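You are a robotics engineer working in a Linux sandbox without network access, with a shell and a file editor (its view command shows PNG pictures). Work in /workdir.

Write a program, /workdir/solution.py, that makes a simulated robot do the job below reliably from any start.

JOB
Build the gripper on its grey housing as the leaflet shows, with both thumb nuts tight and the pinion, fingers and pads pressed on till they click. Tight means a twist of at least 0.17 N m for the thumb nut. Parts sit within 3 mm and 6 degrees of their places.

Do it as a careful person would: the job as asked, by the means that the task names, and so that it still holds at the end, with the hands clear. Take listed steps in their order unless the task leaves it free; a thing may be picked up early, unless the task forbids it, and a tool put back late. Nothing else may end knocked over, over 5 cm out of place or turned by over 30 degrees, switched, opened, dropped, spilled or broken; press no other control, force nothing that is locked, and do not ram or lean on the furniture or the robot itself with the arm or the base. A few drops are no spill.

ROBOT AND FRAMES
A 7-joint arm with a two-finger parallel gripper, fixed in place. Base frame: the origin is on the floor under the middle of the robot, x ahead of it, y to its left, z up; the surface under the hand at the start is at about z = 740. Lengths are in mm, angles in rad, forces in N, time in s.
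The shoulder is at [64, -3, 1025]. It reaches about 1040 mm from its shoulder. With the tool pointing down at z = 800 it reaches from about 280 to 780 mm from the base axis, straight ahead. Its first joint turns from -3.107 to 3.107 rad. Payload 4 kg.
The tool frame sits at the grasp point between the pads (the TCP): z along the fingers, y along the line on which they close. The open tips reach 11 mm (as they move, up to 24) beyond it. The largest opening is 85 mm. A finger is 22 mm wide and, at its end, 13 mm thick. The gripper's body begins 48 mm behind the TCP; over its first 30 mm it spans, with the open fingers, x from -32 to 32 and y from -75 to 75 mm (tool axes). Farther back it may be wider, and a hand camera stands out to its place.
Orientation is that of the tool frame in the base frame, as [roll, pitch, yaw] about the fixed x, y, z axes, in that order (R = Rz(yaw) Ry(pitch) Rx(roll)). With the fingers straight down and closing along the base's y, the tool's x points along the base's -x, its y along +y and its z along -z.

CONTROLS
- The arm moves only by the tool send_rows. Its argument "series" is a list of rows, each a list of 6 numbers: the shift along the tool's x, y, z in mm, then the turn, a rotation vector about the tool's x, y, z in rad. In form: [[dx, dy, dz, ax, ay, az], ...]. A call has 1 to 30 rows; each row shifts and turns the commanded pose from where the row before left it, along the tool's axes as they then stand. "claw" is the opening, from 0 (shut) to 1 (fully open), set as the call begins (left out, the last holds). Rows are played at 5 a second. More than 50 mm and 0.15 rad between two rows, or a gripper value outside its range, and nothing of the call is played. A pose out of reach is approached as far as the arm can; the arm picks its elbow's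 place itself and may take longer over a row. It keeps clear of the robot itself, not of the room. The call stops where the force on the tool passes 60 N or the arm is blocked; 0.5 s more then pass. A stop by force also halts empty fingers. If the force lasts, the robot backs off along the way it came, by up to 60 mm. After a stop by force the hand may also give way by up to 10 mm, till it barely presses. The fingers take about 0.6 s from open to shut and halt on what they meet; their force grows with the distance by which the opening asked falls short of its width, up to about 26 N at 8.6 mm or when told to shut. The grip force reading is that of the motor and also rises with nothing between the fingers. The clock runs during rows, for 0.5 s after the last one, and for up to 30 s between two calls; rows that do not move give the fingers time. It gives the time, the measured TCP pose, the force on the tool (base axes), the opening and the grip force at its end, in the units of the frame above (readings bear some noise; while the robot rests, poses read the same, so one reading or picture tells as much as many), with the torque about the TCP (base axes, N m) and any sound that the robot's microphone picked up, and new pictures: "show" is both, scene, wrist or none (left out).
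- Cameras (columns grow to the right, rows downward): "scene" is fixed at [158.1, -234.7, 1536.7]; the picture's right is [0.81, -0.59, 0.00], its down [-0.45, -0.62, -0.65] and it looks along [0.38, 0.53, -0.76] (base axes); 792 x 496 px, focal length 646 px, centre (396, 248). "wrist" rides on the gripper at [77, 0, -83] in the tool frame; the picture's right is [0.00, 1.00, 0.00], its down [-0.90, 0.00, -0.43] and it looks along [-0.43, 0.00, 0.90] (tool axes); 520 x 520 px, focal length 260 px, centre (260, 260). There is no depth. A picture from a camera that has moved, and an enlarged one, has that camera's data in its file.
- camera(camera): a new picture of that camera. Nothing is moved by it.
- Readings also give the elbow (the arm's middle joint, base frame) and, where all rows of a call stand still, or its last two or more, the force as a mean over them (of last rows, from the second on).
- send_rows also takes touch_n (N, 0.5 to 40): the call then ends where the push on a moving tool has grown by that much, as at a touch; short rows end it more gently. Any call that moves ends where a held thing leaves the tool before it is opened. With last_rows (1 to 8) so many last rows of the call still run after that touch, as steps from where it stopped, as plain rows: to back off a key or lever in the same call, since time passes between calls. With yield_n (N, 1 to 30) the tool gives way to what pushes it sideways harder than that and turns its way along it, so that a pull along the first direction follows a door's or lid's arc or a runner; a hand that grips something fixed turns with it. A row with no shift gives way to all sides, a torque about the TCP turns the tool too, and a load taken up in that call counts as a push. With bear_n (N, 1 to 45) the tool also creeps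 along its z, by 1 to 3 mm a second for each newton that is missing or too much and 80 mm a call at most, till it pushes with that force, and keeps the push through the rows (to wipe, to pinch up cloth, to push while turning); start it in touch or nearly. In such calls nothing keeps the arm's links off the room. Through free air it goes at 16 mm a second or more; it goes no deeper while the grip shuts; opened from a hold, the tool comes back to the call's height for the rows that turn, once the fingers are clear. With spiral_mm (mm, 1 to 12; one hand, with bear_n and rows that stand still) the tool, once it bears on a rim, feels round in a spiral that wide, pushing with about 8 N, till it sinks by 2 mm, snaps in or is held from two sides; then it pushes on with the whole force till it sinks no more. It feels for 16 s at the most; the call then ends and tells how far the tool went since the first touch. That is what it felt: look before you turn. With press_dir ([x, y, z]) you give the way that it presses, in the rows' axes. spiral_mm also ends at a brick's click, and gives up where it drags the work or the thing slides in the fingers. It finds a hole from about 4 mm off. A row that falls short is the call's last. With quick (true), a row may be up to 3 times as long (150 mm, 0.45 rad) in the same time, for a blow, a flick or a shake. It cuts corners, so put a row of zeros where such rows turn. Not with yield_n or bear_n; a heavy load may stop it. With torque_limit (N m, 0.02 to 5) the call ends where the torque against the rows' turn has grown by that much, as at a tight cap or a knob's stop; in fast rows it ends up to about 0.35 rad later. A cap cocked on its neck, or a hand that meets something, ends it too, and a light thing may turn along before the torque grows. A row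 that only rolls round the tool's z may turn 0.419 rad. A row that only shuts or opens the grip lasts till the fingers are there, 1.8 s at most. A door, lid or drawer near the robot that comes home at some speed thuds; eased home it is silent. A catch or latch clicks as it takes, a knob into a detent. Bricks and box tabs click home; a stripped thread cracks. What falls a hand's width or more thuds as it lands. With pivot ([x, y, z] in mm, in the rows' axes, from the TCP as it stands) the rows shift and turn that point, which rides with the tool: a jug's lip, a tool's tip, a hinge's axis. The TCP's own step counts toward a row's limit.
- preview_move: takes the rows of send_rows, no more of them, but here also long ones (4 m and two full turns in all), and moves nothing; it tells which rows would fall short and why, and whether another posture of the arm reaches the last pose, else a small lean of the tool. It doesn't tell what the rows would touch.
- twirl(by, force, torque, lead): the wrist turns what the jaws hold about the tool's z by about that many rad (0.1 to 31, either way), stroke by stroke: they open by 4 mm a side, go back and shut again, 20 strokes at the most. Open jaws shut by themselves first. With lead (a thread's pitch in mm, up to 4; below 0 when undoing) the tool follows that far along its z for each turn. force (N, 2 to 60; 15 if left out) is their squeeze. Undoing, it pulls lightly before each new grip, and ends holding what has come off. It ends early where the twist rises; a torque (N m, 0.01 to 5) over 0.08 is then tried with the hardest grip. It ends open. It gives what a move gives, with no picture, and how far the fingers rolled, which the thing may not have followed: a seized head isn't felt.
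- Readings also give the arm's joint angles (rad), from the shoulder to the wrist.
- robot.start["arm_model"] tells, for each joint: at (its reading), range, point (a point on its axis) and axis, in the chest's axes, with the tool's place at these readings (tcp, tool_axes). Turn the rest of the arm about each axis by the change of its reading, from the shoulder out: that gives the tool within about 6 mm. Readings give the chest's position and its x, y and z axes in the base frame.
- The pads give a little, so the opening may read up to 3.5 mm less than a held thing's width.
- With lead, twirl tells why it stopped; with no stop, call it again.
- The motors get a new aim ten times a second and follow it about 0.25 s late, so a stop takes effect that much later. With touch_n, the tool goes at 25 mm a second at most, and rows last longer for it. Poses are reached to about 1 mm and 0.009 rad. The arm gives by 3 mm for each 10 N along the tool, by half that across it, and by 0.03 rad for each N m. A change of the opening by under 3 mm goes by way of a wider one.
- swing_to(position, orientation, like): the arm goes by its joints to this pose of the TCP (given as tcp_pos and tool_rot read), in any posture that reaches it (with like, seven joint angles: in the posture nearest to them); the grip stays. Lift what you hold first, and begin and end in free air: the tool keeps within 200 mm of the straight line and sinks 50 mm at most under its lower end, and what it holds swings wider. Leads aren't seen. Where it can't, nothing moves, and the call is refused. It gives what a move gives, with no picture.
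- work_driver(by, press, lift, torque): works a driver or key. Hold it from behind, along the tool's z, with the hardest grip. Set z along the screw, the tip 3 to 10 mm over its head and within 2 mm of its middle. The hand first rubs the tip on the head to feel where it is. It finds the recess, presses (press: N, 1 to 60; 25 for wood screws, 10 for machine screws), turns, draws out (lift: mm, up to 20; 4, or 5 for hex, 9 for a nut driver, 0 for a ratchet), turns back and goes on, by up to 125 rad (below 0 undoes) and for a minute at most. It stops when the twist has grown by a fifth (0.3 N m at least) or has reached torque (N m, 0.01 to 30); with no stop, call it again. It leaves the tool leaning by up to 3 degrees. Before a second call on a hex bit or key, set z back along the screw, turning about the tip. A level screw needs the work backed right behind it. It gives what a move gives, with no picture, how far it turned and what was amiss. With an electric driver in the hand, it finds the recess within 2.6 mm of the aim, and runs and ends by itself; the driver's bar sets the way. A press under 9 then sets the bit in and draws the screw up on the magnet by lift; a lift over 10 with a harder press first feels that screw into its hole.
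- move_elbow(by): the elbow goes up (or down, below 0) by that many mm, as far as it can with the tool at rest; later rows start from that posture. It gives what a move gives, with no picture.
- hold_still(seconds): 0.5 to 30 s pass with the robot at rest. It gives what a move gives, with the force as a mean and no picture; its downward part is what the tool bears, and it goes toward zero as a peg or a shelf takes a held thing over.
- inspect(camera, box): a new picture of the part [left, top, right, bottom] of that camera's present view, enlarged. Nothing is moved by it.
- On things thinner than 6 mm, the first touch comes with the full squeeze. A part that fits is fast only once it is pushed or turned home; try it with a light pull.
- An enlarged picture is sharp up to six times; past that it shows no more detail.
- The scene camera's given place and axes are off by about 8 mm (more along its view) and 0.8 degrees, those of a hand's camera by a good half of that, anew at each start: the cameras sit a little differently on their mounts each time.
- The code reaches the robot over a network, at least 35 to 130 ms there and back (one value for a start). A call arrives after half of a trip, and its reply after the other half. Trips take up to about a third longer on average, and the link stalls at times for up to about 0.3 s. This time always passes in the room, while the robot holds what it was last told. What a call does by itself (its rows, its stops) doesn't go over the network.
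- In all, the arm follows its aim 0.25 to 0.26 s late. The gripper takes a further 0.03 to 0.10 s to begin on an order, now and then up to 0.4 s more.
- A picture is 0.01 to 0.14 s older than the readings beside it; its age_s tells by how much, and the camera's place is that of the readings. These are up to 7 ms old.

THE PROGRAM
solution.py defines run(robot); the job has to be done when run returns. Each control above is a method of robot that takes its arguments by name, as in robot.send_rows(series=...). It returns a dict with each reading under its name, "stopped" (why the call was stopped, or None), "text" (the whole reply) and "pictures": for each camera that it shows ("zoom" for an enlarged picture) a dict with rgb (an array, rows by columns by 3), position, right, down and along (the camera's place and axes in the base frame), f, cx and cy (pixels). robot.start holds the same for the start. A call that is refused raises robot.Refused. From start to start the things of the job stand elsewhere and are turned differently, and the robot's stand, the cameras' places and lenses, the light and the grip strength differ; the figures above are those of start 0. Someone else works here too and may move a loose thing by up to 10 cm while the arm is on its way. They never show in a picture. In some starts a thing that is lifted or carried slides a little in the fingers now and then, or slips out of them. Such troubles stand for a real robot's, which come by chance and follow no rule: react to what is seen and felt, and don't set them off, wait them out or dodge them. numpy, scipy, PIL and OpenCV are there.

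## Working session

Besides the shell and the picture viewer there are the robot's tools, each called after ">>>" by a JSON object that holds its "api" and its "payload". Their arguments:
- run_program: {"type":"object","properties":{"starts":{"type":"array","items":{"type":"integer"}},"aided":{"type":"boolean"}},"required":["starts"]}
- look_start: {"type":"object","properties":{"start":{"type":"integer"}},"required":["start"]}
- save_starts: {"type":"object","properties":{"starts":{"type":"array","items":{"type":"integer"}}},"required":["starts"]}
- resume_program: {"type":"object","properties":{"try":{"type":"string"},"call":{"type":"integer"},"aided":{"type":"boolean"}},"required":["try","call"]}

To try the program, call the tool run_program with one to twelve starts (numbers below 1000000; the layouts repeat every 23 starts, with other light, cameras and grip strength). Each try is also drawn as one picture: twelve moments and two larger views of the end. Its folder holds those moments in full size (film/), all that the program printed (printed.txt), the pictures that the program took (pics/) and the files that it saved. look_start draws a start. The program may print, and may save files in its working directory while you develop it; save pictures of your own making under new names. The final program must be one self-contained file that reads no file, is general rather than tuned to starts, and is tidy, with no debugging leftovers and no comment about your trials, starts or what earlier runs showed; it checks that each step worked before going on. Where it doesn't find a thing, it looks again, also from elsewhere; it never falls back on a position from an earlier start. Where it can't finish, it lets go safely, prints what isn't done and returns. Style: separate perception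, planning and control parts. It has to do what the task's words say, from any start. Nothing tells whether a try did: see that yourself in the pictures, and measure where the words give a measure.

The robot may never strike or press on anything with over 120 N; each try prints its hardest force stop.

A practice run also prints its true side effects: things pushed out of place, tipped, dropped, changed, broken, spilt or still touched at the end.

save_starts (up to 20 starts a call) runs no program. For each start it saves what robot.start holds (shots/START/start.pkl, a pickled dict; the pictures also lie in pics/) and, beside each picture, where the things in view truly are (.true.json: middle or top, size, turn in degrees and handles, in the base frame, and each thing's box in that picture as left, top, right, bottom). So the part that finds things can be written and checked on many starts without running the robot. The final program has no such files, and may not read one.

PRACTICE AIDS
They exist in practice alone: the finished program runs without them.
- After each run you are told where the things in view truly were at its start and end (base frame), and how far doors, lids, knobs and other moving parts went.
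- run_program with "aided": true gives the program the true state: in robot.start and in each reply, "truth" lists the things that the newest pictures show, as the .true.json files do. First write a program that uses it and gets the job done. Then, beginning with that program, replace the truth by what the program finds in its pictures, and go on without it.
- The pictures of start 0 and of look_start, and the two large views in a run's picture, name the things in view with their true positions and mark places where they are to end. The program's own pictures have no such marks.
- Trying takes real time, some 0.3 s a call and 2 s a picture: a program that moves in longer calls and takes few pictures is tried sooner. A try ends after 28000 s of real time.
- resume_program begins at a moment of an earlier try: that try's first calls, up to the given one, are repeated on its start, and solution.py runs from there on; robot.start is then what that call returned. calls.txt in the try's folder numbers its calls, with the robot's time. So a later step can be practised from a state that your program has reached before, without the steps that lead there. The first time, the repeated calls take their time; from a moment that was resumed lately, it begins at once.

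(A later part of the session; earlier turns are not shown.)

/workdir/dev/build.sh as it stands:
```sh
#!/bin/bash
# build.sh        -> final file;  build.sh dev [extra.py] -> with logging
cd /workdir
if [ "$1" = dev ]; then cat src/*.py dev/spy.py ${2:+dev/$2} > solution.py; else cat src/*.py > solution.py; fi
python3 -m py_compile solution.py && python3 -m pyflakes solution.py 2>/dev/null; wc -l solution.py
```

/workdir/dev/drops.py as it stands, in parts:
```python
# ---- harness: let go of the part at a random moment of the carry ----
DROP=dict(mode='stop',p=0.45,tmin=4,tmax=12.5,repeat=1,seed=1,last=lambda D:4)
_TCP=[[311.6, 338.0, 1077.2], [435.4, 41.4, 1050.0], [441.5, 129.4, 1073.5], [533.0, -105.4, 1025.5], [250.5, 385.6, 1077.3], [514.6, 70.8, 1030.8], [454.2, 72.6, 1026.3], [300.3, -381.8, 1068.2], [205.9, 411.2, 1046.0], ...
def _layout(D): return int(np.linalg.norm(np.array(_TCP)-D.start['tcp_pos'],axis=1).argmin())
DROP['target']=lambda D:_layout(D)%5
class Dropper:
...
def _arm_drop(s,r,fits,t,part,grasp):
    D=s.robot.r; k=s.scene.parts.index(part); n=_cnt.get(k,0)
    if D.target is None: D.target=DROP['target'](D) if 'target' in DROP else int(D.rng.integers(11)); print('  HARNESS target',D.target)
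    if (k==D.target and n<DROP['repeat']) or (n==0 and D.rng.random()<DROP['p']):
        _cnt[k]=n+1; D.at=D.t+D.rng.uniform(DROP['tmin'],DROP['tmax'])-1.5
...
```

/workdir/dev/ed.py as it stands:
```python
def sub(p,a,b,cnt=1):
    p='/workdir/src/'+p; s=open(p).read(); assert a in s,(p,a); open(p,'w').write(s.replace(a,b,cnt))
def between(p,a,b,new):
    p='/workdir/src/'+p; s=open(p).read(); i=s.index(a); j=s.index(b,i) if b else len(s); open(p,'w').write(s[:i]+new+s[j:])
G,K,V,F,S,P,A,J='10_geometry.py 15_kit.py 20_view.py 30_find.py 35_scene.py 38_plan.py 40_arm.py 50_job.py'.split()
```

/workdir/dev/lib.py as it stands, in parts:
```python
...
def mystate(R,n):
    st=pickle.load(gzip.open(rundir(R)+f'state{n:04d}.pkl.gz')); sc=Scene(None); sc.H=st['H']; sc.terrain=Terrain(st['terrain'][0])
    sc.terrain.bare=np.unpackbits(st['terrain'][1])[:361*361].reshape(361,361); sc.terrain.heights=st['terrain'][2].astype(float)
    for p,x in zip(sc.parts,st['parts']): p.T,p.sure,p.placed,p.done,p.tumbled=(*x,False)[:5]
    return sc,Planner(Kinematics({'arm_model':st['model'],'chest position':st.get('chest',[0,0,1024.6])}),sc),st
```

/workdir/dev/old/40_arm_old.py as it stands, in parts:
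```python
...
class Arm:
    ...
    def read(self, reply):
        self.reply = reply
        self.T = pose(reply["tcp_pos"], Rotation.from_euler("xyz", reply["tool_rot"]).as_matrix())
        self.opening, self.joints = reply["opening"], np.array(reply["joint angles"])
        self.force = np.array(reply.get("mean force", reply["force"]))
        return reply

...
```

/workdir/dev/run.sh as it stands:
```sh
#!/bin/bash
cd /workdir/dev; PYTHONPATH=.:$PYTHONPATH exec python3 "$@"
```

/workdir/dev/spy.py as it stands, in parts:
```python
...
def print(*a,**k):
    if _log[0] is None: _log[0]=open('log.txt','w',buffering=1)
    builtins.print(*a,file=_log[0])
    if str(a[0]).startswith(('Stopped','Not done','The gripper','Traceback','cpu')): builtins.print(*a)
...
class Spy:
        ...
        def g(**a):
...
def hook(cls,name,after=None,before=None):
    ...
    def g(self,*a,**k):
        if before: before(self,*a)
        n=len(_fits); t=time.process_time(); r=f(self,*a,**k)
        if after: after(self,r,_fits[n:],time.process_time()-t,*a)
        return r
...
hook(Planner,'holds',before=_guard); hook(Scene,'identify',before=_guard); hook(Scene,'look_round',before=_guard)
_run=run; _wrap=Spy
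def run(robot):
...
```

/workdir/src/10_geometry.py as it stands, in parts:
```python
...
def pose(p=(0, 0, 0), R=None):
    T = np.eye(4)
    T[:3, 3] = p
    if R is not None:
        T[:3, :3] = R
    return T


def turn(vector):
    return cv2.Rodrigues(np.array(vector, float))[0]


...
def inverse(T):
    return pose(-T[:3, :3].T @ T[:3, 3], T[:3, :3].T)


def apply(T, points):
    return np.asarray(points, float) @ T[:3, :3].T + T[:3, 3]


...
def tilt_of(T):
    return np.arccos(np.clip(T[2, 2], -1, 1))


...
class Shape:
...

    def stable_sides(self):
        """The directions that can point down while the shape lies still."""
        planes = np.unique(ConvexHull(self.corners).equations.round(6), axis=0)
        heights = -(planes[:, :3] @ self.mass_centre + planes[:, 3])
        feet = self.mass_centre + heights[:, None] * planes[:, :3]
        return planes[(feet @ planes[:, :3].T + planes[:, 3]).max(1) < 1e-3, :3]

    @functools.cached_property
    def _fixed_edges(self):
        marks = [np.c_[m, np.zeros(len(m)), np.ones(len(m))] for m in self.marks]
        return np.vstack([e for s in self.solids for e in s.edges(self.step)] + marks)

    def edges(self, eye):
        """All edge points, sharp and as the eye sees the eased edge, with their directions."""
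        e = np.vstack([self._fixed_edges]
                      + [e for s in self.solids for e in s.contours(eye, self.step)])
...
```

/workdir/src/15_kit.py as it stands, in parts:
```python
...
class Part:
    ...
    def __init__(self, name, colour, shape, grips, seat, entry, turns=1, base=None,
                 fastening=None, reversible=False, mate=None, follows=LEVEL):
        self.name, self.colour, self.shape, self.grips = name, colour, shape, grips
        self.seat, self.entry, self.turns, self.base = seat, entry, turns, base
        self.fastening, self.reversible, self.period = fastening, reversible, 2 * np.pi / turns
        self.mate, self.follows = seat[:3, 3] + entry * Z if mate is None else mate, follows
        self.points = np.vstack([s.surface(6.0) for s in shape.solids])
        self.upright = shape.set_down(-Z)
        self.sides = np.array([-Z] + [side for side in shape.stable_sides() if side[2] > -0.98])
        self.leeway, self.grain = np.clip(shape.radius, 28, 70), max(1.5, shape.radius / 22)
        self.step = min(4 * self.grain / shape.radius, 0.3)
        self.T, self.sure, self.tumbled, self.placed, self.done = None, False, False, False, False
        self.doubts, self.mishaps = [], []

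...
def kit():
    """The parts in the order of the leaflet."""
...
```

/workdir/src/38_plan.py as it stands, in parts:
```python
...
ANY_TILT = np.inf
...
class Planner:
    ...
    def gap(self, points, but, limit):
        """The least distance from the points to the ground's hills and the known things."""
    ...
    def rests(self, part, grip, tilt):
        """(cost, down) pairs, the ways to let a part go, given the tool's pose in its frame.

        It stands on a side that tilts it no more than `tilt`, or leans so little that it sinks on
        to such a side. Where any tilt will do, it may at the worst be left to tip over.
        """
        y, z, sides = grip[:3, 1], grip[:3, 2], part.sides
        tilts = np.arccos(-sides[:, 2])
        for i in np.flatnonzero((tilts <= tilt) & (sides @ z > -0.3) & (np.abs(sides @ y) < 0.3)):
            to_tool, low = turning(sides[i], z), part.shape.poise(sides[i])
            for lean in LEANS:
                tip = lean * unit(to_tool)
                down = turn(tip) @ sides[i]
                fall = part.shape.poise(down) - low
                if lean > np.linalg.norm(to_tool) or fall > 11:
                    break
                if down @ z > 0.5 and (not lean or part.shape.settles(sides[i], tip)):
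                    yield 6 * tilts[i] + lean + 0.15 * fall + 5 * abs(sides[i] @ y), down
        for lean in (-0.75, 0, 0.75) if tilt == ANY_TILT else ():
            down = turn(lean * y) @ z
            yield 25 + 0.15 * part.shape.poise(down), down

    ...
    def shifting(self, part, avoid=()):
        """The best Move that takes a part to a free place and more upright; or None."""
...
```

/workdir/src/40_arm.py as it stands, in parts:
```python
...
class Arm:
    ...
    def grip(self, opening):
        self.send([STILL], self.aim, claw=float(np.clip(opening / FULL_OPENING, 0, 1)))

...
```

```bash
cd /workdir/dev; cat > /tmp/e.py <<'EOF'
from ed import *
sub(K,'''        self.sides = np.array([-Z] + [side for side in shape.stable_sides() if side[2] > -0.98])
''','''        self.sides = np.array([-Z] + [side for side in shape.firm_sides() if side[2] > -0.98])
''')
between(G,'    def stable_sides(','    @functools.cached','''    def firm_sides(self):
        """The directions that can point down while the shape lies still and doesn't tower."""
        planes = np.unique(ConvexHull(self.corners).equations.round(6), axis=0)
        heights = -(planes[:, :3] @ self.mass_centre + planes[:, 3])
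        feet = self.mass_centre + heights[:, None] * planes[:, :3]
        still = (feet @ planes[:, :3].T + planes[:, 3]).max(1) < 1e-3
        return planes[still & (heights < 3 * heights.min()), :3]

''')
sub(P,'''        y, z, sides = grip[:3, 1], grip[:3, 2], part.sides
''','''        (x, y, z), sides = grip[:3, :3].T, part.sides
''')
sub(P,'''        for lean in (-0.75, 0, 0.75) if tilt == ANY_TILT else ():
            down = turn(lean * y) @ z
''','''        for tip in (0.4 * x, -0.4 * x, 0.75 * y, -0.75 * y) if tilt == ANY_TILT else ():
            down = turn(tip) @ z
''')
EOF
./run.sh /tmp/e.py; cat > /tmp/t.py <<'EOF'
from lib import *
for p in kit():
    t=np.degrees(np.arccos(-p.sides[:,2])).round()
    print(p.name,{a:int((t==a).sum()) for a in set(t.tolist())})
sc,pl,st=mystate('027_start6',266); part=sc.parts[3]
t=time.time(); g=pl.shifting(part); print(g and (g[0].width,g[0].opening,g[0].cost,g[0].escape,np.degrees(tilt_of(part.T@inverse(g[0].before))),np.degrees(tilt_of(g.end))),time.time()-t)
sc,pl,st=mystate('027_start0',203); part=sc.parts[4]; part.tumbled=True
for lean in (0.15,0.4):
    part.T=sc.H@pose((0,-36-58*np.sin(lean)-8,5))@pose(R=turn(X*(np.pi/2-lean)))@pose((0,29,0))
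    t=time.time(); g=pl.shifting(part); print(pl.gap(apply(part.T,part.points),part,9),g and (g[0].width,g[0].opening,g[0].cost,g[0].escape,np.degrees(tilt_of(part.T@inverse(g[0].before))),np.degrees(tilt_of(g.end))),time.time()-t)
EOF
./run.sh /tmp/t.py
python3 - <<'EOF'
s=open('drops.py').read()
s=s.replace("DROP=dict(mode='stop',p=0.45,tmin=4,tmax=12.5,repeat=1,seed=1,last=lambda D:4)","DROP=dict(mode='all',p=0.6,tmin=4,tmax=12.5,repeat=1,seed=2,first=4,last=lambda D:4)")
s=s.replace("(n==0 and D.rng.random()<DROP['p'])","(n==0 and k>=DROP['first'] and D.rng.random()<DROP['p'])").replace("lambda D:_layout(D)%5","lambda D:4+_layout(D)%7")
open('drops.py','w').write(s)
s=open('spy.py').read()
s=s.replace("_run=run;","""_noway=[0]
def _nw(s,r,fits,t,part,*a):
    _noway[0]=0 if r else _noway[0]+1
    if _noway[0]>=8: print('Stopped: NO WAY GUARD'); raise SystemExit
hook(Planner,'shifting',_nw)
_run=run;""")
open('spy.py','w').write(s)
EOF
cat > sum.sh <<'EOF'
#!/bin/bash
# sum.sh RUN : drops and troubles only
for d in /workdir/runs/$1*; do echo "--- $(basename $d)"; grep -E "HARNESS (drop|truth)|identify|Trouble|shifting|Stopped|left the tool$|^Not done|^The gr|^cpu|Error" $d/log.txt | grep -v "^    #" | grep -v "^Trouble: the part slipped" | sed -E 's/views=//; s/HARNESS //; s/\.0([],])/\1/g; s/thumb nut at the/nut/' | cut -c1-${2:-150} | head -${3:-40}; done
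EOF
chmod +x sum.sh; ./build.sh dev drops.py
```

```text
servo {0.0: 1, 90.0: 4, 154.0: 1}
pinion {0.0: 1, 180.0: 1, 90.0: 28, 125.0: 14, 126.0: 18}
blue rack {0.0: 1, 90.0: 2, 131.0: 1}
red rack {0.0: 1, 90.0: 2, 131.0: 1}
cover {0.0: 1, 180.0: 1}
thumb nut at the blue end {0.0: 1, 90.0: 24, 180.0: 1}
thumb nut at the red end {0.0: 1, 90.0: 24, 180.0: 1}
blue finger {0.0: 1, 97.0: 2, 84.0: 2}
red finger {0.0: 1, 97.0: 2, 84.0: 2}
sensor pad {0.0: 1, 90.0: 4, 180.0: 1}
rubber pad {0.0: 1, 90.0: 4, 180.0: 1}
(35.9, np.float64(49.90000000000005), np.float64(7.300779105188105), array([3.        , 5.19615242, 0.        ]), np.float64(178.01906510540854), np.float64(161.46888042990278)) 4.098076820373535
-0.20000000000000018 None 29.335822343826294
8.61834976404593 None 15.062088966369629
2435 solution.py
```

>>> {"api": "run_program", "payload": {"starts": [1,3,5,7], "aided": true}}

```text
start 1: the simulator could not run this start; take another

start 3: the simulator could not run this start; take another

start 5: the simulator could not run this start; take another

start 7: the simulator could not run this start; take another
```

```bash
cd /workdir; ls -d runs/028* 2>/dev/null && ls runs/028*; df -h /workdir /tmp | cat; du -sh runs; free -m; ps aux --sort=-%cpu | head -5 | cut -c1-160; python3 -c "import solution; print('import ok')"
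```

```text
runs/028_start1
runs/028_start3
runs/028_start5
runs/028_start7
runs/028_start1:
d001_tell_cover.jpg
d002_tell_blue_rack.jpg
d003_tell_red_rack.jpg
d004_tell_blue_finger.jpg
d005_tell_red_finger.jpg
d006_tell_servo.jpg
d007_tell_servo.jpg
d008_tell_sensor_pad.jpg
d009_tell_rubber_pad.jpg
d010_tell_pinion.jpg
d011_tell_thumb_nut_a.jpg
d012_tell_thumb_nut_a.jpg
d013_tell_servo.jpg
d014_tell_pinion.jpg
d015_tell_servo.jpg
d016_terrain.jpg
d017_tell_servo.jpg
log.txt
pics
printed.txt
solution.py
state0038.pkl.gz
views.pkl

runs/028_start3:
d001_tell_cover.jpg
d002_tell_blue_rack.jpg
d003_tell_red_rack.jpg
d004_tell_blue_finger.jpg
d005_tell_servo.jpg
d006_tell_sensor_pad.jpg
d007_tell_rubber_pad.jpg
d008_tell_pinion.jpg
d009_tell_thumb_nut_a.jpg
d010_tell_thumb_nut_a.jpg
d011_tell_red_finger.jpg
d012_terrain.jpg
d013_tell_servo.jpg
d014_tell_servo.jpg
log.txt
pics
printed.txt
solution.py
state0034.pkl.gz
views.pkl

runs/028_start5:
d001_tell_cover.jpg
d002_tell_blue_rack.jpg
d003_tell_red_rack.jpg
d004_tell_blue_finger.jpg
d005_tell_red_finger.jpg
d006_tell_servo.jpg
d007_tell_servo.jpg
d008_tell_servo.jpg
d009_tell_sensor_pad.jpg
d010_tell_rubber_pad.jpg
d011_tell_rubber_pad.jpg
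d012_tell_pinion.jpg
d013_tell_thumb_nut_a.jpg
d014_tell_thumb_nut_a.jpg
d015_tell_pinion.jpg
d016_terrain.jpg
log.txt
pics
printed.txt
solution.py
state0038.pkl.gz
views.pkl

runs/028_start7:
d001_tell_cover.jpg
d002_tell_blue_rack.jpg
d003_tell_blue_rack.jpg
d004_tell_red_rack.jpg
d005_tell_blue_finger.jpg
d006_tell_servo.jpg
d007_tell_sensor_pad.jpg
d008_tell_rubber_pad.jpg
d009_tell_pinion.jpg
d010_tell_thumb_nut_a.jpg
d011_tell_thumb_nut_a.jpg
d012_tell_red_finger.jpg
d013_terrain.jpg
d014_tell_rubber_pad.jpg
log.txt
pics
printed.txt
solution.py
state0035.pkl.gz
views.pkl
Filesystem      Size  Used Avail Use% Mounted on
/dev/vda        252G  2.4G   79G   3% /
/dev/vda        252G  2.4G   79G   3% /
978M	runs
               total        used        free      shared  buff/cache   available
Mem:            3987         352        3525          13         333        3634
Swap:              0           0           0
USER       PID %CPU %MEM    VSZ   RSS TTY      STAT START   TIME COMMAND
root         1  0.3  0.3  68788 14160 ?        S<Ll 16:17   1:15 /process_api --firecracker-init --addr 0.0.0.0:2024 --max-ws-buffer-size 32768 --block-local-co
root      2959  0.3  0.0      0     0 ?        I    21:56   0:01 [kdamond.0]
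root        39  0.0  0.0      0     0 ?        S    16:17   0:04 [kcompactd0]
import ok
```

```bash
cd /workdir; ls runs | tail -8; for d in runs/028_*; do echo == $d; ls $d; tail -5 $d/log.txt 2>/dev/null | cut -c1-200; tail -5 $d/printed.txt 2>/dev/null| cut -c1-200; tail -2 $d/calls.txt | cut -c1-200; done; free -m; df -h /workdir /tmp
```

```text
027_start0
027_start2
027_start3
027_start6
028_start1
028_start3
028_start5
028_start7
== runs/028_start1
d001_tell_cover.jpg
d002_tell_blue_rack.jpg
d003_tell_red_rack.jpg
d004_tell_blue_finger.jpg
d005_tell_red_finger.jpg
d006_tell_servo.jpg
d007_tell_servo.jpg
d008_tell_sensor_pad.jpg
d009_tell_rubber_pad.jpg
d010_tell_pinion.jpg
d011_tell_thumb_nut_a.jpg
d012_tell_thumb_nut_a.jpg
d013_tell_servo.jpg
d014_tell_pinion.jpg
d015_tell_servo.jpg
d016_terrain.jpg
d017_tell_servo.jpg
log.txt
pics
printed.txt
solution.py
state0038.pkl.gz
views.pkl
    #39 swing  t=85 p=[442.7, 429.8, 919.7] F=[0.2, 0.3, -0.2] M=-0.01 o=20.5 j3=0.00 j7=-0.00
  looked 0.2s unsure: []
  tell servo 0.89/0.93/0.75 n=2 0.2s ([449.2, 433.1, 764.9], 37, 0) [251, 140] d017_tell_servo
  confirm servo True ([-0.05, 0.22, 0.0], [-0.0, 0.0, -0.003])
  shifting servo 2.1s (39.8, 54, 1.92, 'tilt', 14, 14, 'esc', [0.0, 0.0, 0.0], 'let', 0, [244.0, 454.0, 740.0])
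== runs/028_start3
d001_tell_cover.jpg
d002_tell_blue_rack.jpg
d003_tell_red_rack.jpg
d004_tell_blue_finger.jpg
d005_tell_servo.jpg
d006_tell_sensor_pad.jpg
d007_tell_rubber_pad.jpg
d008_tell_pinion.jpg
d009_tell_thumb_nut_a.jpg
d010_tell_thumb_nut_a.jpg
d011_tell_red_finger.jpg
d012_terrain.jpg
d013_tell_servo.jpg
d014_tell_servo.jpg
log.txt
pics
printed.txt
solution.py
state0034.pkl.gz
views.pkl
    #40 send_2 touch_n=8 t=87 p=[423.1, 499.2, 821.1] F=[-0.4, 0.4, 0.5] M=0.01 o=33.4 j3=-0.01 j7=-0.16
  tell servo 0.92/0.97/1.00 n=2 0.2s ([422.9, 499.9, 764.9], 45, 0) [424, 290] d014_tell_servo
  confirm servo True ([0.09, -0.01, 0.0], [-0.0, -0.0, -0.008])
    #42 swing  t=88 p=[422.3, 500.1, 821.8] F=[-0.3, 0.0, 0.9] M=-0.02 o=33.4 j3=-0.01 j7=-0.17
    #43 send_9 touch_n=5 t=90 p=[422.2, 500.6, 781.9] F=[-0.4, 0.1, 0.7] M=-0.01 o=33.4 j3=-0.01 j7=-0.17
== runs/028_start5
d001_tell_cover.jpg
d002_tell_blue_rack.jpg
d003_tell_red_rack.jpg
d004_tell_blue_finger.jpg
d005_tell_red_finger.jpg
d006_tell_servo.jpg
d007_tell_servo.jpg
d008_tell_servo.jpg
d009_tell_sensor_pad.jpg
d010_tell_rubber_pad.jpg
d011_tell_rubber_pad.jpg
d012_tell_pinion.jpg
d013_tell_thumb_nut_a.jpg
d014_tell_thumb_nut_a.jpg
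d015_tell_pinion.jpg
d016_terrain.jpg
log.txt
pics
printed.txt
solution.py
state0038.pkl.gz
views.pkl
    #36 swing  t=84 p=[499.4, 464.0, 1038.7] F=[0.0, 0.5, 0.0] M=-0.03 o=20.2 j3=-0.04 j7=-0.01
  tell pinion 0.84/0.85/0.77 n=1 0.2s ([638.6, 516.8, 749.7], 4, 0) [375] d015_tell_pinion
  looked 0.7s unsure: []
  fitting servo 0.2s (19.8, 34, 39, 0.02, [0.0, 0.0, 0.0])
== servo (call 38, t=84, cpu 35)
== runs/028_start7
d001_tell_cover.jpg
d002_tell_blue_rack.jpg
d003_tell_blue_rack.jpg
d004_tell_red_rack.jpg
d005_tell_blue_finger.jpg
d006_tell_servo.jpg
d007_tell_sensor_pad.jpg
d008_tell_rubber_pad.jpg
d009_tell_pinion.jpg
d010_tell_thumb_nut_a.jpg
d011_tell_thumb_nut_a.jpg
d012_tell_red_finger.jpg
d013_terrain.jpg
d014_tell_rubber_pad.jpg
log.txt
pics
printed.txt
solution.py
state0035.pkl.gz
views.pkl
  looked 0.2s unsure: []
  tell rubber pad 0.93/0.92/0.72 n=1 0.1s ([618.0, -103.2, 752.1], -9, 0) [180] d014_tell_rubber_pad
  confirm rubber pad True ([0.23, -0.1, -0.0], [-0.0, 0.0, -0.009])
  shifting rubber pad 2.9s (16.3, 30, 2.43, 'tilt', 14, 14, 'esc', [0.0, 0.0, 0.0], 'let', 0, [546.0, 59.0, 740.0])
    #39 send_1 claw=0.356 t=83 p=[604.1, -101.9, 896.8] F=[-0.03, 0.01, -0.26] M=0.03 o=30.2 j3=0.01 j7=0.02
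               total        used        free      shared  buff/cache   available
Mem:            3987         327        3602          13         280        3659
Swap:              0           0           0
Filesystem      Size  Used Avail Use% Mounted on
/dev/vda        252G  2.4G   79G   3% /
/dev/vda        252G  2.4G   79G   3% /tail: cannot open 'runs/028_start1/calls.txt' for reading: No such file or directory
tail: cannot open 'runs/028_start3/calls.txt' for reading: No such file or directory
tail: cannot open 'runs/028_start5/calls.txt' for reading: No such file or directory
tail: cannot open 'runs/028_start7/calls.txt' for reading: No such file or directory
```

```bash
cd /workdir; wc -l src/*; cat dev/build.sh; cat dev/drops.py; cat dev/spy.py
```

```text
   291 src/10_geometry.py
   236 src/15_kit.py
   294 src/20_view.py
   141 src/30_find.py
   325 src/35_scene.py
   484 src/38_plan.py
   119 src/40_arm.py
   405 src/50_job.py
  2295 total
#!/bin/bash
# build.sh        -> final file;  build.sh dev [extra.py] -> with logging
cd /workdir
if [ "$1" = dev ]; then cat src/*.py dev/spy.py ${2:+dev/$2} > solution.py; else cat src/*.py > solution.py; fi
python3 -m py_compile solution.py && python3 -m pyflakes solution.py 2>/dev/null; wc -l solution.py

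# ---- harness: let go of the part at a random moment of the carry ----
DROP=dict(mode='all',p=0.6,tmin=4,tmax=12.5,repeat=1,seed=2,first=4,last=lambda D:4)
_TCP=[[311.6, 338.0, 1077.2], [435.4, 41.4, 1050.0], [441.5, 129.4, 1073.5], [533.0, -105.4, 1025.5], [250.5, 385.6, 1077.3], [514.6, 70.8, 1030.8], [454.2, 72.6, 1026.3], [300.3, -381.8, 1068.2], [205.9, 411.2, 1046.0], [424.2, 31.1, 1073.8], [470.5, 271.8, 1077.9], [150.0, 344.9, 1103.0], [452.2, 82.5, 1073.1], [312.1, 337.7, 1036.2], [418.4, 190.5, 1040.0], [183.4, 421.5, 1037.2], [257.1, -381.0, 1086.3], [400.4, 139.0, 1035.4], [329.6, 320.7, 1103.8], [459.3, 0.9, 1029.3], [454.7, 51.4, 1080.1], [67.2, 370.2, 1086.3], [480.1, 254.7, 1037.2]]
def _layout(D): return int(np.linalg.norm(np.array(_TCP)-D.start['tcp_pos'],axis=1).argmin())
DROP['target']=lambda D:4+_layout(D)%7
class Dropper:
    def __init__(s,r):
        s.r=r; s.start=r.start; s.Refused=r.Refused; s.at=None; s.target=None; s.dropped=False; s.t=0; s.o=85; s.truth=[]
        s.rng=np.random.default_rng(int(abs(r.start['tcp_pos'][0]*10+r.start['tcp_pos'][1]*1000))+DROP.get('seed',0))
    def __getattr__(s,k):
        f=getattr(s.r,k)
        def g(**a):
            if s.at is not None and k in('send_rows','swing_to') and 'claw' not in a:
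                rows=a.get('series',[]); need=int((s.at-s.t)*5)
                if need<len(rows) or need<=0:
                    s.at=None; i=max(0,need); b={x:y for x,y in a.items() if x=='touch_n'}
                    if i and rows: d=f(series=rows[:i],**b)
                    s.r.send_rows(series=rows[i:i+3] if rows and not b else [STILL],claw=min(1,(s.o+5)/85)); d=s.r.send_rows(series=[STILL]); 
                    d=dict(s.r.send_rows(series=[STILL],claw=0) if 0 else d); d['stopped']='the held thing left the tool (HARNESS)'; print('  HARNESS drop at',d['tcp_pos']); s.dropped=True
                    s.t=d['time_s']; return d
            d=f(**a); s.t=d.get('time_s',s.t); s.o=d.get('opening',s.o)
            if d.get('truth') and k in('camera','inspect'): s.truth=d['truth']
            return d
        return g
_TN={'servo':'servo','pinion':'pinion','rack':'toothed rack','cover':'slotted cover','nut':'thumb nut','finger':'gripper finger','sensor':'sensor pad','rubber':'rubber pad'}
_cnt={}
def _arm_drop(s,r,fits,t,part,grasp):
    D=s.robot.r; k=s.scene.parts.index(part); n=_cnt.get(k,0)
    if D.target is None: D.target=DROP['target'](D) if 'target' in DROP else int(D.rng.integers(11)); print('  HARNESS target',D.target)
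    if (k==D.target and n<DROP['repeat']) or (n==0 and k>=DROP['first'] and D.rng.random()<DROP['p']):
        _cnt[k]=n+1; D.at=D.t+D.rng.uniform(DROP['tmin'],DROP['tmax'])-1.5
hook(Assembler,'pick',_arm_drop)
def _disarm(s,*a): s.robot.r.at=None
hook(Assembler,'release',before=_disarm)
hook(Assembler,'insert',before=_disarm)
def _truth(s,r,fits,t,part,place):
    D=s.robot.r; name=[v for k,v in _TN.items() if k in part.name][0]
    print('  HARNESS truth',[(x['centre'],x['yaw'],x['tilt'],np.round(apply(inverse(s.scene.H),x['centre'])).tolist()) for x in D.truth if x['name']==name])
hook(Assembler,'look_all_round',_truth)
def _real(s): s.robot.r.at=None
hook(Assembler,'lose_load',before=_real)
def _stop(s,r,fits,t,part):
    if DROP['mode']=='stop' and part.done and s.scene.parts.index(part)>=DROP['last'](s.robot.r): raise Collected
hook(Assembler,'finish',_stop)
_wrap=lambda r:Spy(Dropper(r))


# ---- development logging ----
import pickle, time, traceback, gzip, builtins
_log=[None]
def print(*a,**k):
    if _log[0] is None: _log[0]=open('log.txt','w',buffering=1)
    builtins.print(*a,file=_log[0])
    if str(a[0]).startswith(('Stopped','Not done','The gripper','Traceback','cpu')): builtins.print(*a)
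class Collected(BaseException): pass
CPU_LIMIT=1500
def _guard(*a):
    if time.process_time()>CPU_LIMIT: print('Stopped: CPU GUARD'); raise SystemExit
def P6(T): return np.round(T[:3,3],2).tolist(),np.round(turn_vector(T),3).tolist()
class Spy:
    def __init__(s,r): s.r=r; s.start=r.start; s.Refused=r.Refused; s.n=0; s.t=0
    def __getattr__(s,k):
        f=getattr(s.r,k)
        def g(**a):
            try: d=f(**a)
            except s.r.Refused as e:
                s.n+=1; print('  REFUSED',k,e,{x:y for x,y in a.items() if x!='series'}); raise
            s.n+=1
            if k in('send_rows','swing_to','twirl','hold_still'):
                known=('time_s','tcp_pos','tool_rot','force','ft_torque','opening','finger_force','joint angles','elbow','chest','mean force','joints allow','force stops','stops so far')
                extra=[l[:75].replace('the force on the tool changed by as much as was asked','TOUCH') for l in d['text'].split('\n') if not l.startswith(known)]
                o=' '.join(f'{x}={y:.3g}' for x,y in a.items() if x not in('series','like','position','orientation'))
                q=d['joint angles']
                print(f"    #{s.n} {k[:5]}{len(a.get('series',[])) or ''} {o or ''} t={d['time_s']:.0f} p={d['tcp_pos']} F={d.get('mean force',d['force'])} M={d['ft_torque'][2]} o={d['opening']} j3={q[2]:.2f} j7={q[6]:.2f}",*extra)
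                s.t=d['time_s']
            return d
        return g
def draw(v,shape,T,gain=1.3,im=None):
    e=EdgeScan(v,shape,T,1)
    if im is None: im=np.clip(v.rgb*gain,0,255).astype(np.uint8).copy()
    o,w=e.match(np.zeros(len(e.points)),.3)
    for p,a,b in zip(e.pixels,o,w): cv2.circle(im,tuple(np.rint(p*16).astype(int).tolist()),14,(255,255,0) if b>0.3 and abs(a)<max(.9,.35*e.scale) else (255,0,255),-1,cv2.LINE_AA,4)
    return im
_n=[0]; _fits=[]; _A=[None]
def show(name,im):
    _n[0]+=1; name=f'd{_n[0]:03d}_{name}'.replace(' ','_'); cv2.imwrite(name+'.jpg',im[...,::-1]); return name
def FS(f): return 'None' if f is None else f'{f.share:.2f}/{f.outline_share:.2f}/{f.shown:.2f}'
_fit_pose=fit_pose
def fit_pose(views,shape,T,*a,**k):
    f=_fit_pose(views,shape,T,*a,**k); _fits.append((views,shape,T,f)); return f
def hook(cls,name,after=None,before=None):
    f=getattr(cls,name)
    @functools.wraps(f)
    def g(self,*a,**k):
        if before: before(self,*a)
        n=len(_fits); t=time.process_time(); r=f(self,*a,**k)
        if after: after(self,r,_fits[n:],time.process_time()-t,*a)
        return r
    setattr(cls,name,g)
def pic(tag,part,fits,T=None):
    fits=[x for x in fits if x[3]]
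    if not fits: return ''
    vs,sh,T0,f=max(fits,key=lambda x:x[3].merit)
    return show(tag+'_'+part.name[:11],np.hstack([draw(v,sh,f.T if T is None else T) for v in vs]))
hook(Scene,'_tell_pose',lambda s,r,fits,t,part,*g:print(f'  tell {part.name} {FS(r)} n={len(fits)} {t:.1f}s',r and (np.round(apply(r.T,part.shape.middle),1).tolist(),round(np.degrees(yaw_of(r.T))),round(np.degrees(tilt_of(r.T)))),[round(x[3].merit) for x in fits if x[3]],pic('tell',part,fits)))
hook(Scene,'confirm',lambda s,r,fits,t,part:print(f'  confirm {part.name} {r}',fits[0][3] and P6(inverse(fits[0][2])@fits[0][3].T)))
hook(Scene,'in_hand',lambda s,r,fits,t,part,G,tool:print(f'  inhand {part.name}',[(FS(x[3]),x[3] and np.round((inverse(tool)@x[3].T-G)[:3,3],2).tolist(),x[3] and np.round(turn_vector(inverse(tool)@x[3].T@inverse(G)),3).tolist()) for x in fits],pic('hand',part,fits,None if r is None else tool@r)))
hook(Scene,'on_seat',lambda s,r,fits,t,part,views:print(f'  onseat {part.name} {FS(fits[0][3])} views={len(views)} off',np.round(apply(s.error(part),apply(part.seat,part.shape.middle))-apply(part.seat,part.shape.middle),2).tolist(),np.round(np.degrees(turn_vector(s.error(part))),1).tolist(),pic('seat',part,fits)))
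hook(Scene,'identify',lambda s,r,fits,t,part,place,views:print(f'  identify {part.name} {r} at',np.round(place).tolist(),f'views={len(views)} n={len(fits)} {t:.0f}s',FS(best_fit(x[3] for x in fits)),r and (np.round(part.place,1).tolist(),round(np.degrees(yaw_of(part.T))),round(np.degrees(tilt_of(part.T))),bool(part.tumbled)),pic('ident',part,fits,part.T if r else None)))
hook(Scene,'suspects',lambda s,r,fits,t,part,view:print(f'  suspects {part.name}',np.round(r).tolist()))
hook(Scene,'look_round',lambda s,r,fits,t,*a:print(f'  looked {t:.1f}s unsure:',[p.name for p in s.parts if not p.sure]))
hook(Scene,'settle_housing',lambda s,r,fits,t,shots,m:print(f'  housing {t:.1f}s',P6(s.H),r is not None and P6(inverse(m)@r),[round(float(Fit(s.H,[EdgeScan(v,HOUSING,s.H,1)]).share),2) for v,_ in shots]))
hook(Planner,'fitting',lambda s,r,fits,t,part,T:T is part.T and print(f'  fitting {part.name} {t:.1f}s',r and (r[0].width,round(r[0].opening),round(r[0].approach),round(float(r[0].cost),2),np.round(r[0].escape).tolist())))
hook(Planner,'shifting',lambda s,r,fits,t,part,*a:print(f'  shifting {part.name} {t:.1f}s',r and (r[0].width,round(r[0].opening),round(float(r[0].cost),2),'tilt',round(180-np.degrees(tilt_of(part.T@inverse(r[0].before)))),round(180-np.degrees(tilt_of(r[1]@inverse(r[0].G)))),'esc',np.round(r[0].escape).tolist(),'let',round(np.degrees(tilt_of(r[1]))),np.round(r[1][:3,3]).tolist())))
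def _state(s):
    return dict(H=s.scene.H,mount=s.arm.mount,terrain=(s.scene.terrain.frame,np.packbits(s.scene.terrain.bare),s.scene.terrain.heights.astype(np.uint16)),parts=[(p.T,p.sure,p.placed,p.done,p.tumbled) for p in s.scene.parts],chest=s.robot.start['chest position'],aim=s.arm.aim,model=s.robot.start['arm_model'],lens={k:v for k,v in s.robot.start['pictures']['wrist'].items() if k!='rgb'})
def _adv(s,part):
    print(f'== {part.name} (call {s.robot.n}, t={s.robot.t:.0f}, cpu {time.process_time():.0f})'); pickle.dump(_state(s),gzip.open(f'state{s.robot.n:04d}.pkl.gz','wb'))
hook(Assembler,'fetch',before=_adv)
hook(Assembler,'finish',before=_adv)
hook(Assembler,'shift',before=lambda s,part,*a:_adv(s,part))
hook(Assembler,'insert',lambda s,r,fits,t,part,seat:print('  insert',r,P6(inverse(seat)@s.arm.T@s.load.G),s.arm.sounds))
hook(Assembler,'survey',lambda s,*a:show('terrain',np.dstack([s.scene.terrain.heights*.85,s.scene.terrain.bare*200,0*s.scene.terrain.bare]).astype(np.uint8)))
_views=[]
def _keep(s,v,fits,t,*a):
    _views.append(dict(call=s.robot.n,camera=v.camera,tool=s.T,opening=s.opening,f=v.f,cx=v.centre[0]+.5,cy=v.centre[1]+.5)); pickle.dump(_views,open('views.pkl','wb'))
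hook(Arm,'picture',_keep)
hook(Planner,'holds',before=_guard); hook(Scene,'identify',before=_guard); hook(Scene,'look_round',before=_guard)
_noway=[0]
def _nw(s,r,fits,t,part,*a):
    _noway[0]=0 if r else _noway[0]+1
    if _noway[0]>=8: print('Stopped: NO WAY GUARD'); raise SystemExit
hook(Planner,'shifting',_nw)
_run=run; _wrap=Spy
def run(robot):
    try: _run(_wrap(robot))
    except (Collected,SystemExit): pass
    except Exception: print(traceback.format_exc())
    print('cpu',round(time.process_time()))
```

>>> {"api": "run_program", "payload": {"starts": [1,5], "aided": true}}

```text
start 1: the program ran to its end; ended at 1449 s after 501 calls; force stops 0; side effects: none; picture: runs/029_start1/film.png
truly, at the start (base frame, mm): servo middle [449.0, 433.0, 764.0], turned 36.0 degrees; slotted cover middle [580.0, 420.0, 744.0], turned -45.0 degrees; toothed rack middle [336.0, 344.0, 757.0], turned -172.0 degrees; toothed rack middle [662.0, 160.0, 757.0], turned -12.0 degrees; pinion middle [561.0, 239.0, 749.0], turned 39.0 degrees; gripper finger middle [379.0, 518.0, 783.0], turned -48.0 degrees; rubber pad middle [503.0, 521.0, 752.0], turned 58.0 degrees; thumb nut middle [487.0, 140.0, 747.0], turned -179.0 degrees; gripper finger middle [613.0, 490.0, 783.0], turned 42.0 degrees; sensor pad middle [710.0, 397.0, 752.0], turned -132.0 degrees; thumb nut middle [580.0, 59.0, 747.0], turned -176.0 degrees
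truly, at the end (base frame, mm): servo middle [525.0, 355.0, 790.0], turned -45.0 degrees; slotted cover middle [531.0, 349.0, 819.0], turned -45.0 degrees; toothed rack middle [524.0, 341.0, 821.0], turned -45.0 degrees; toothed rack middle [540.0, 355.0, 821.0], turned 135.0 degrees; pinion middle [532.0, 348.0, 816.0], turned -174.0 degrees; gripper finger middle [505.0, 375.0, 867.0], turned -45.0 degrees; rubber pad middle [505.0, 375.0, 904.0], turned 134.0 degrees; thumb nut middle [588.0, 291.0, 830.0], turned -73.0 degrees; gripper finger middle [559.0, 321.0, 867.0], turned 135.0 degrees; sensor pad middle [559.0, 321.0, 904.0], turned -45.0 degrees; thumb nut middle [475.0, 404.0, 830.0], turned -96.0 degrees; leaflet middle [801.0, 571.0, 873.0], turned -44.0 degrees
The gripper is built.
cpu 108

start 5: the program ran to its end; ended at 1400 s after 478 calls; force stops 0; side effects: none; picture: runs/029_start5/film.png
truly, at the start (base frame, mm): servo middle [419.0, 275.0, 764.0], turned -173.0 degrees; slotted cover middle [645.0, 319.0, 744.0], turned -84.0 degrees; toothed rack middle [435.0, 476.0, 757.0], turned 176.0 degrees; toothed rack middle [557.0, -176.0, 757.0], turned 155.0 degrees; pinion middle [639.0, 517.0, 749.0], turned -73.0 degrees; gripper finger middle [357.0, 161.0, 783.0], turned 42.0 degrees; rubber pad middle [485.0, 385.0, 752.0], turned 142.0 degrees; thumb nut middle [562.0, 16.0, 747.0], turned -18.0 degrees; gripper finger middle [474.0, -49.0, 783.0], turned 42.0 degrees; sensor pad middle [620.0, -96.0, 752.0], turned 138.0 degrees; thumb nut middle [668.0, 1.0, 747.0], turned -67.0 degrees; leaflet middle [846.0, 192.0, 873.0], turned -88.0 degrees
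truly, at the end (base frame, mm): slotted cover middle [523.0, 219.0, 819.0], turned -90.0 degrees; toothed rack middle [511.0, 219.0, 821.0], turned -90.0 degrees; toothed rack middle [533.0, 221.0, 821.0], turned 90.0 degrees; pinion middle [522.0, 220.0, 816.0], turned -88.0 degrees; gripper finger middle [522.0, 257.0, 867.0], turned 90.0 degrees; rubber pad middle [522.0, 257.0, 904.0], turned 90.0 degrees; thumb nut middle [522.0, 300.0, 830.0], turned 53.0 degrees; gripper finger middle [522.0, 183.0, 867.0], turned 90.0 degrees; sensor pad middle [522.0, 183.0, 904.0], turned 90.0 degrees; thumb nut middle [522.0, 140.0, 830.0], turned -4.0 degrees; leaflet middle [846.0, 192.0, 873.0], turned -88.0 degrees
The gripper is built.
cpu 127
```

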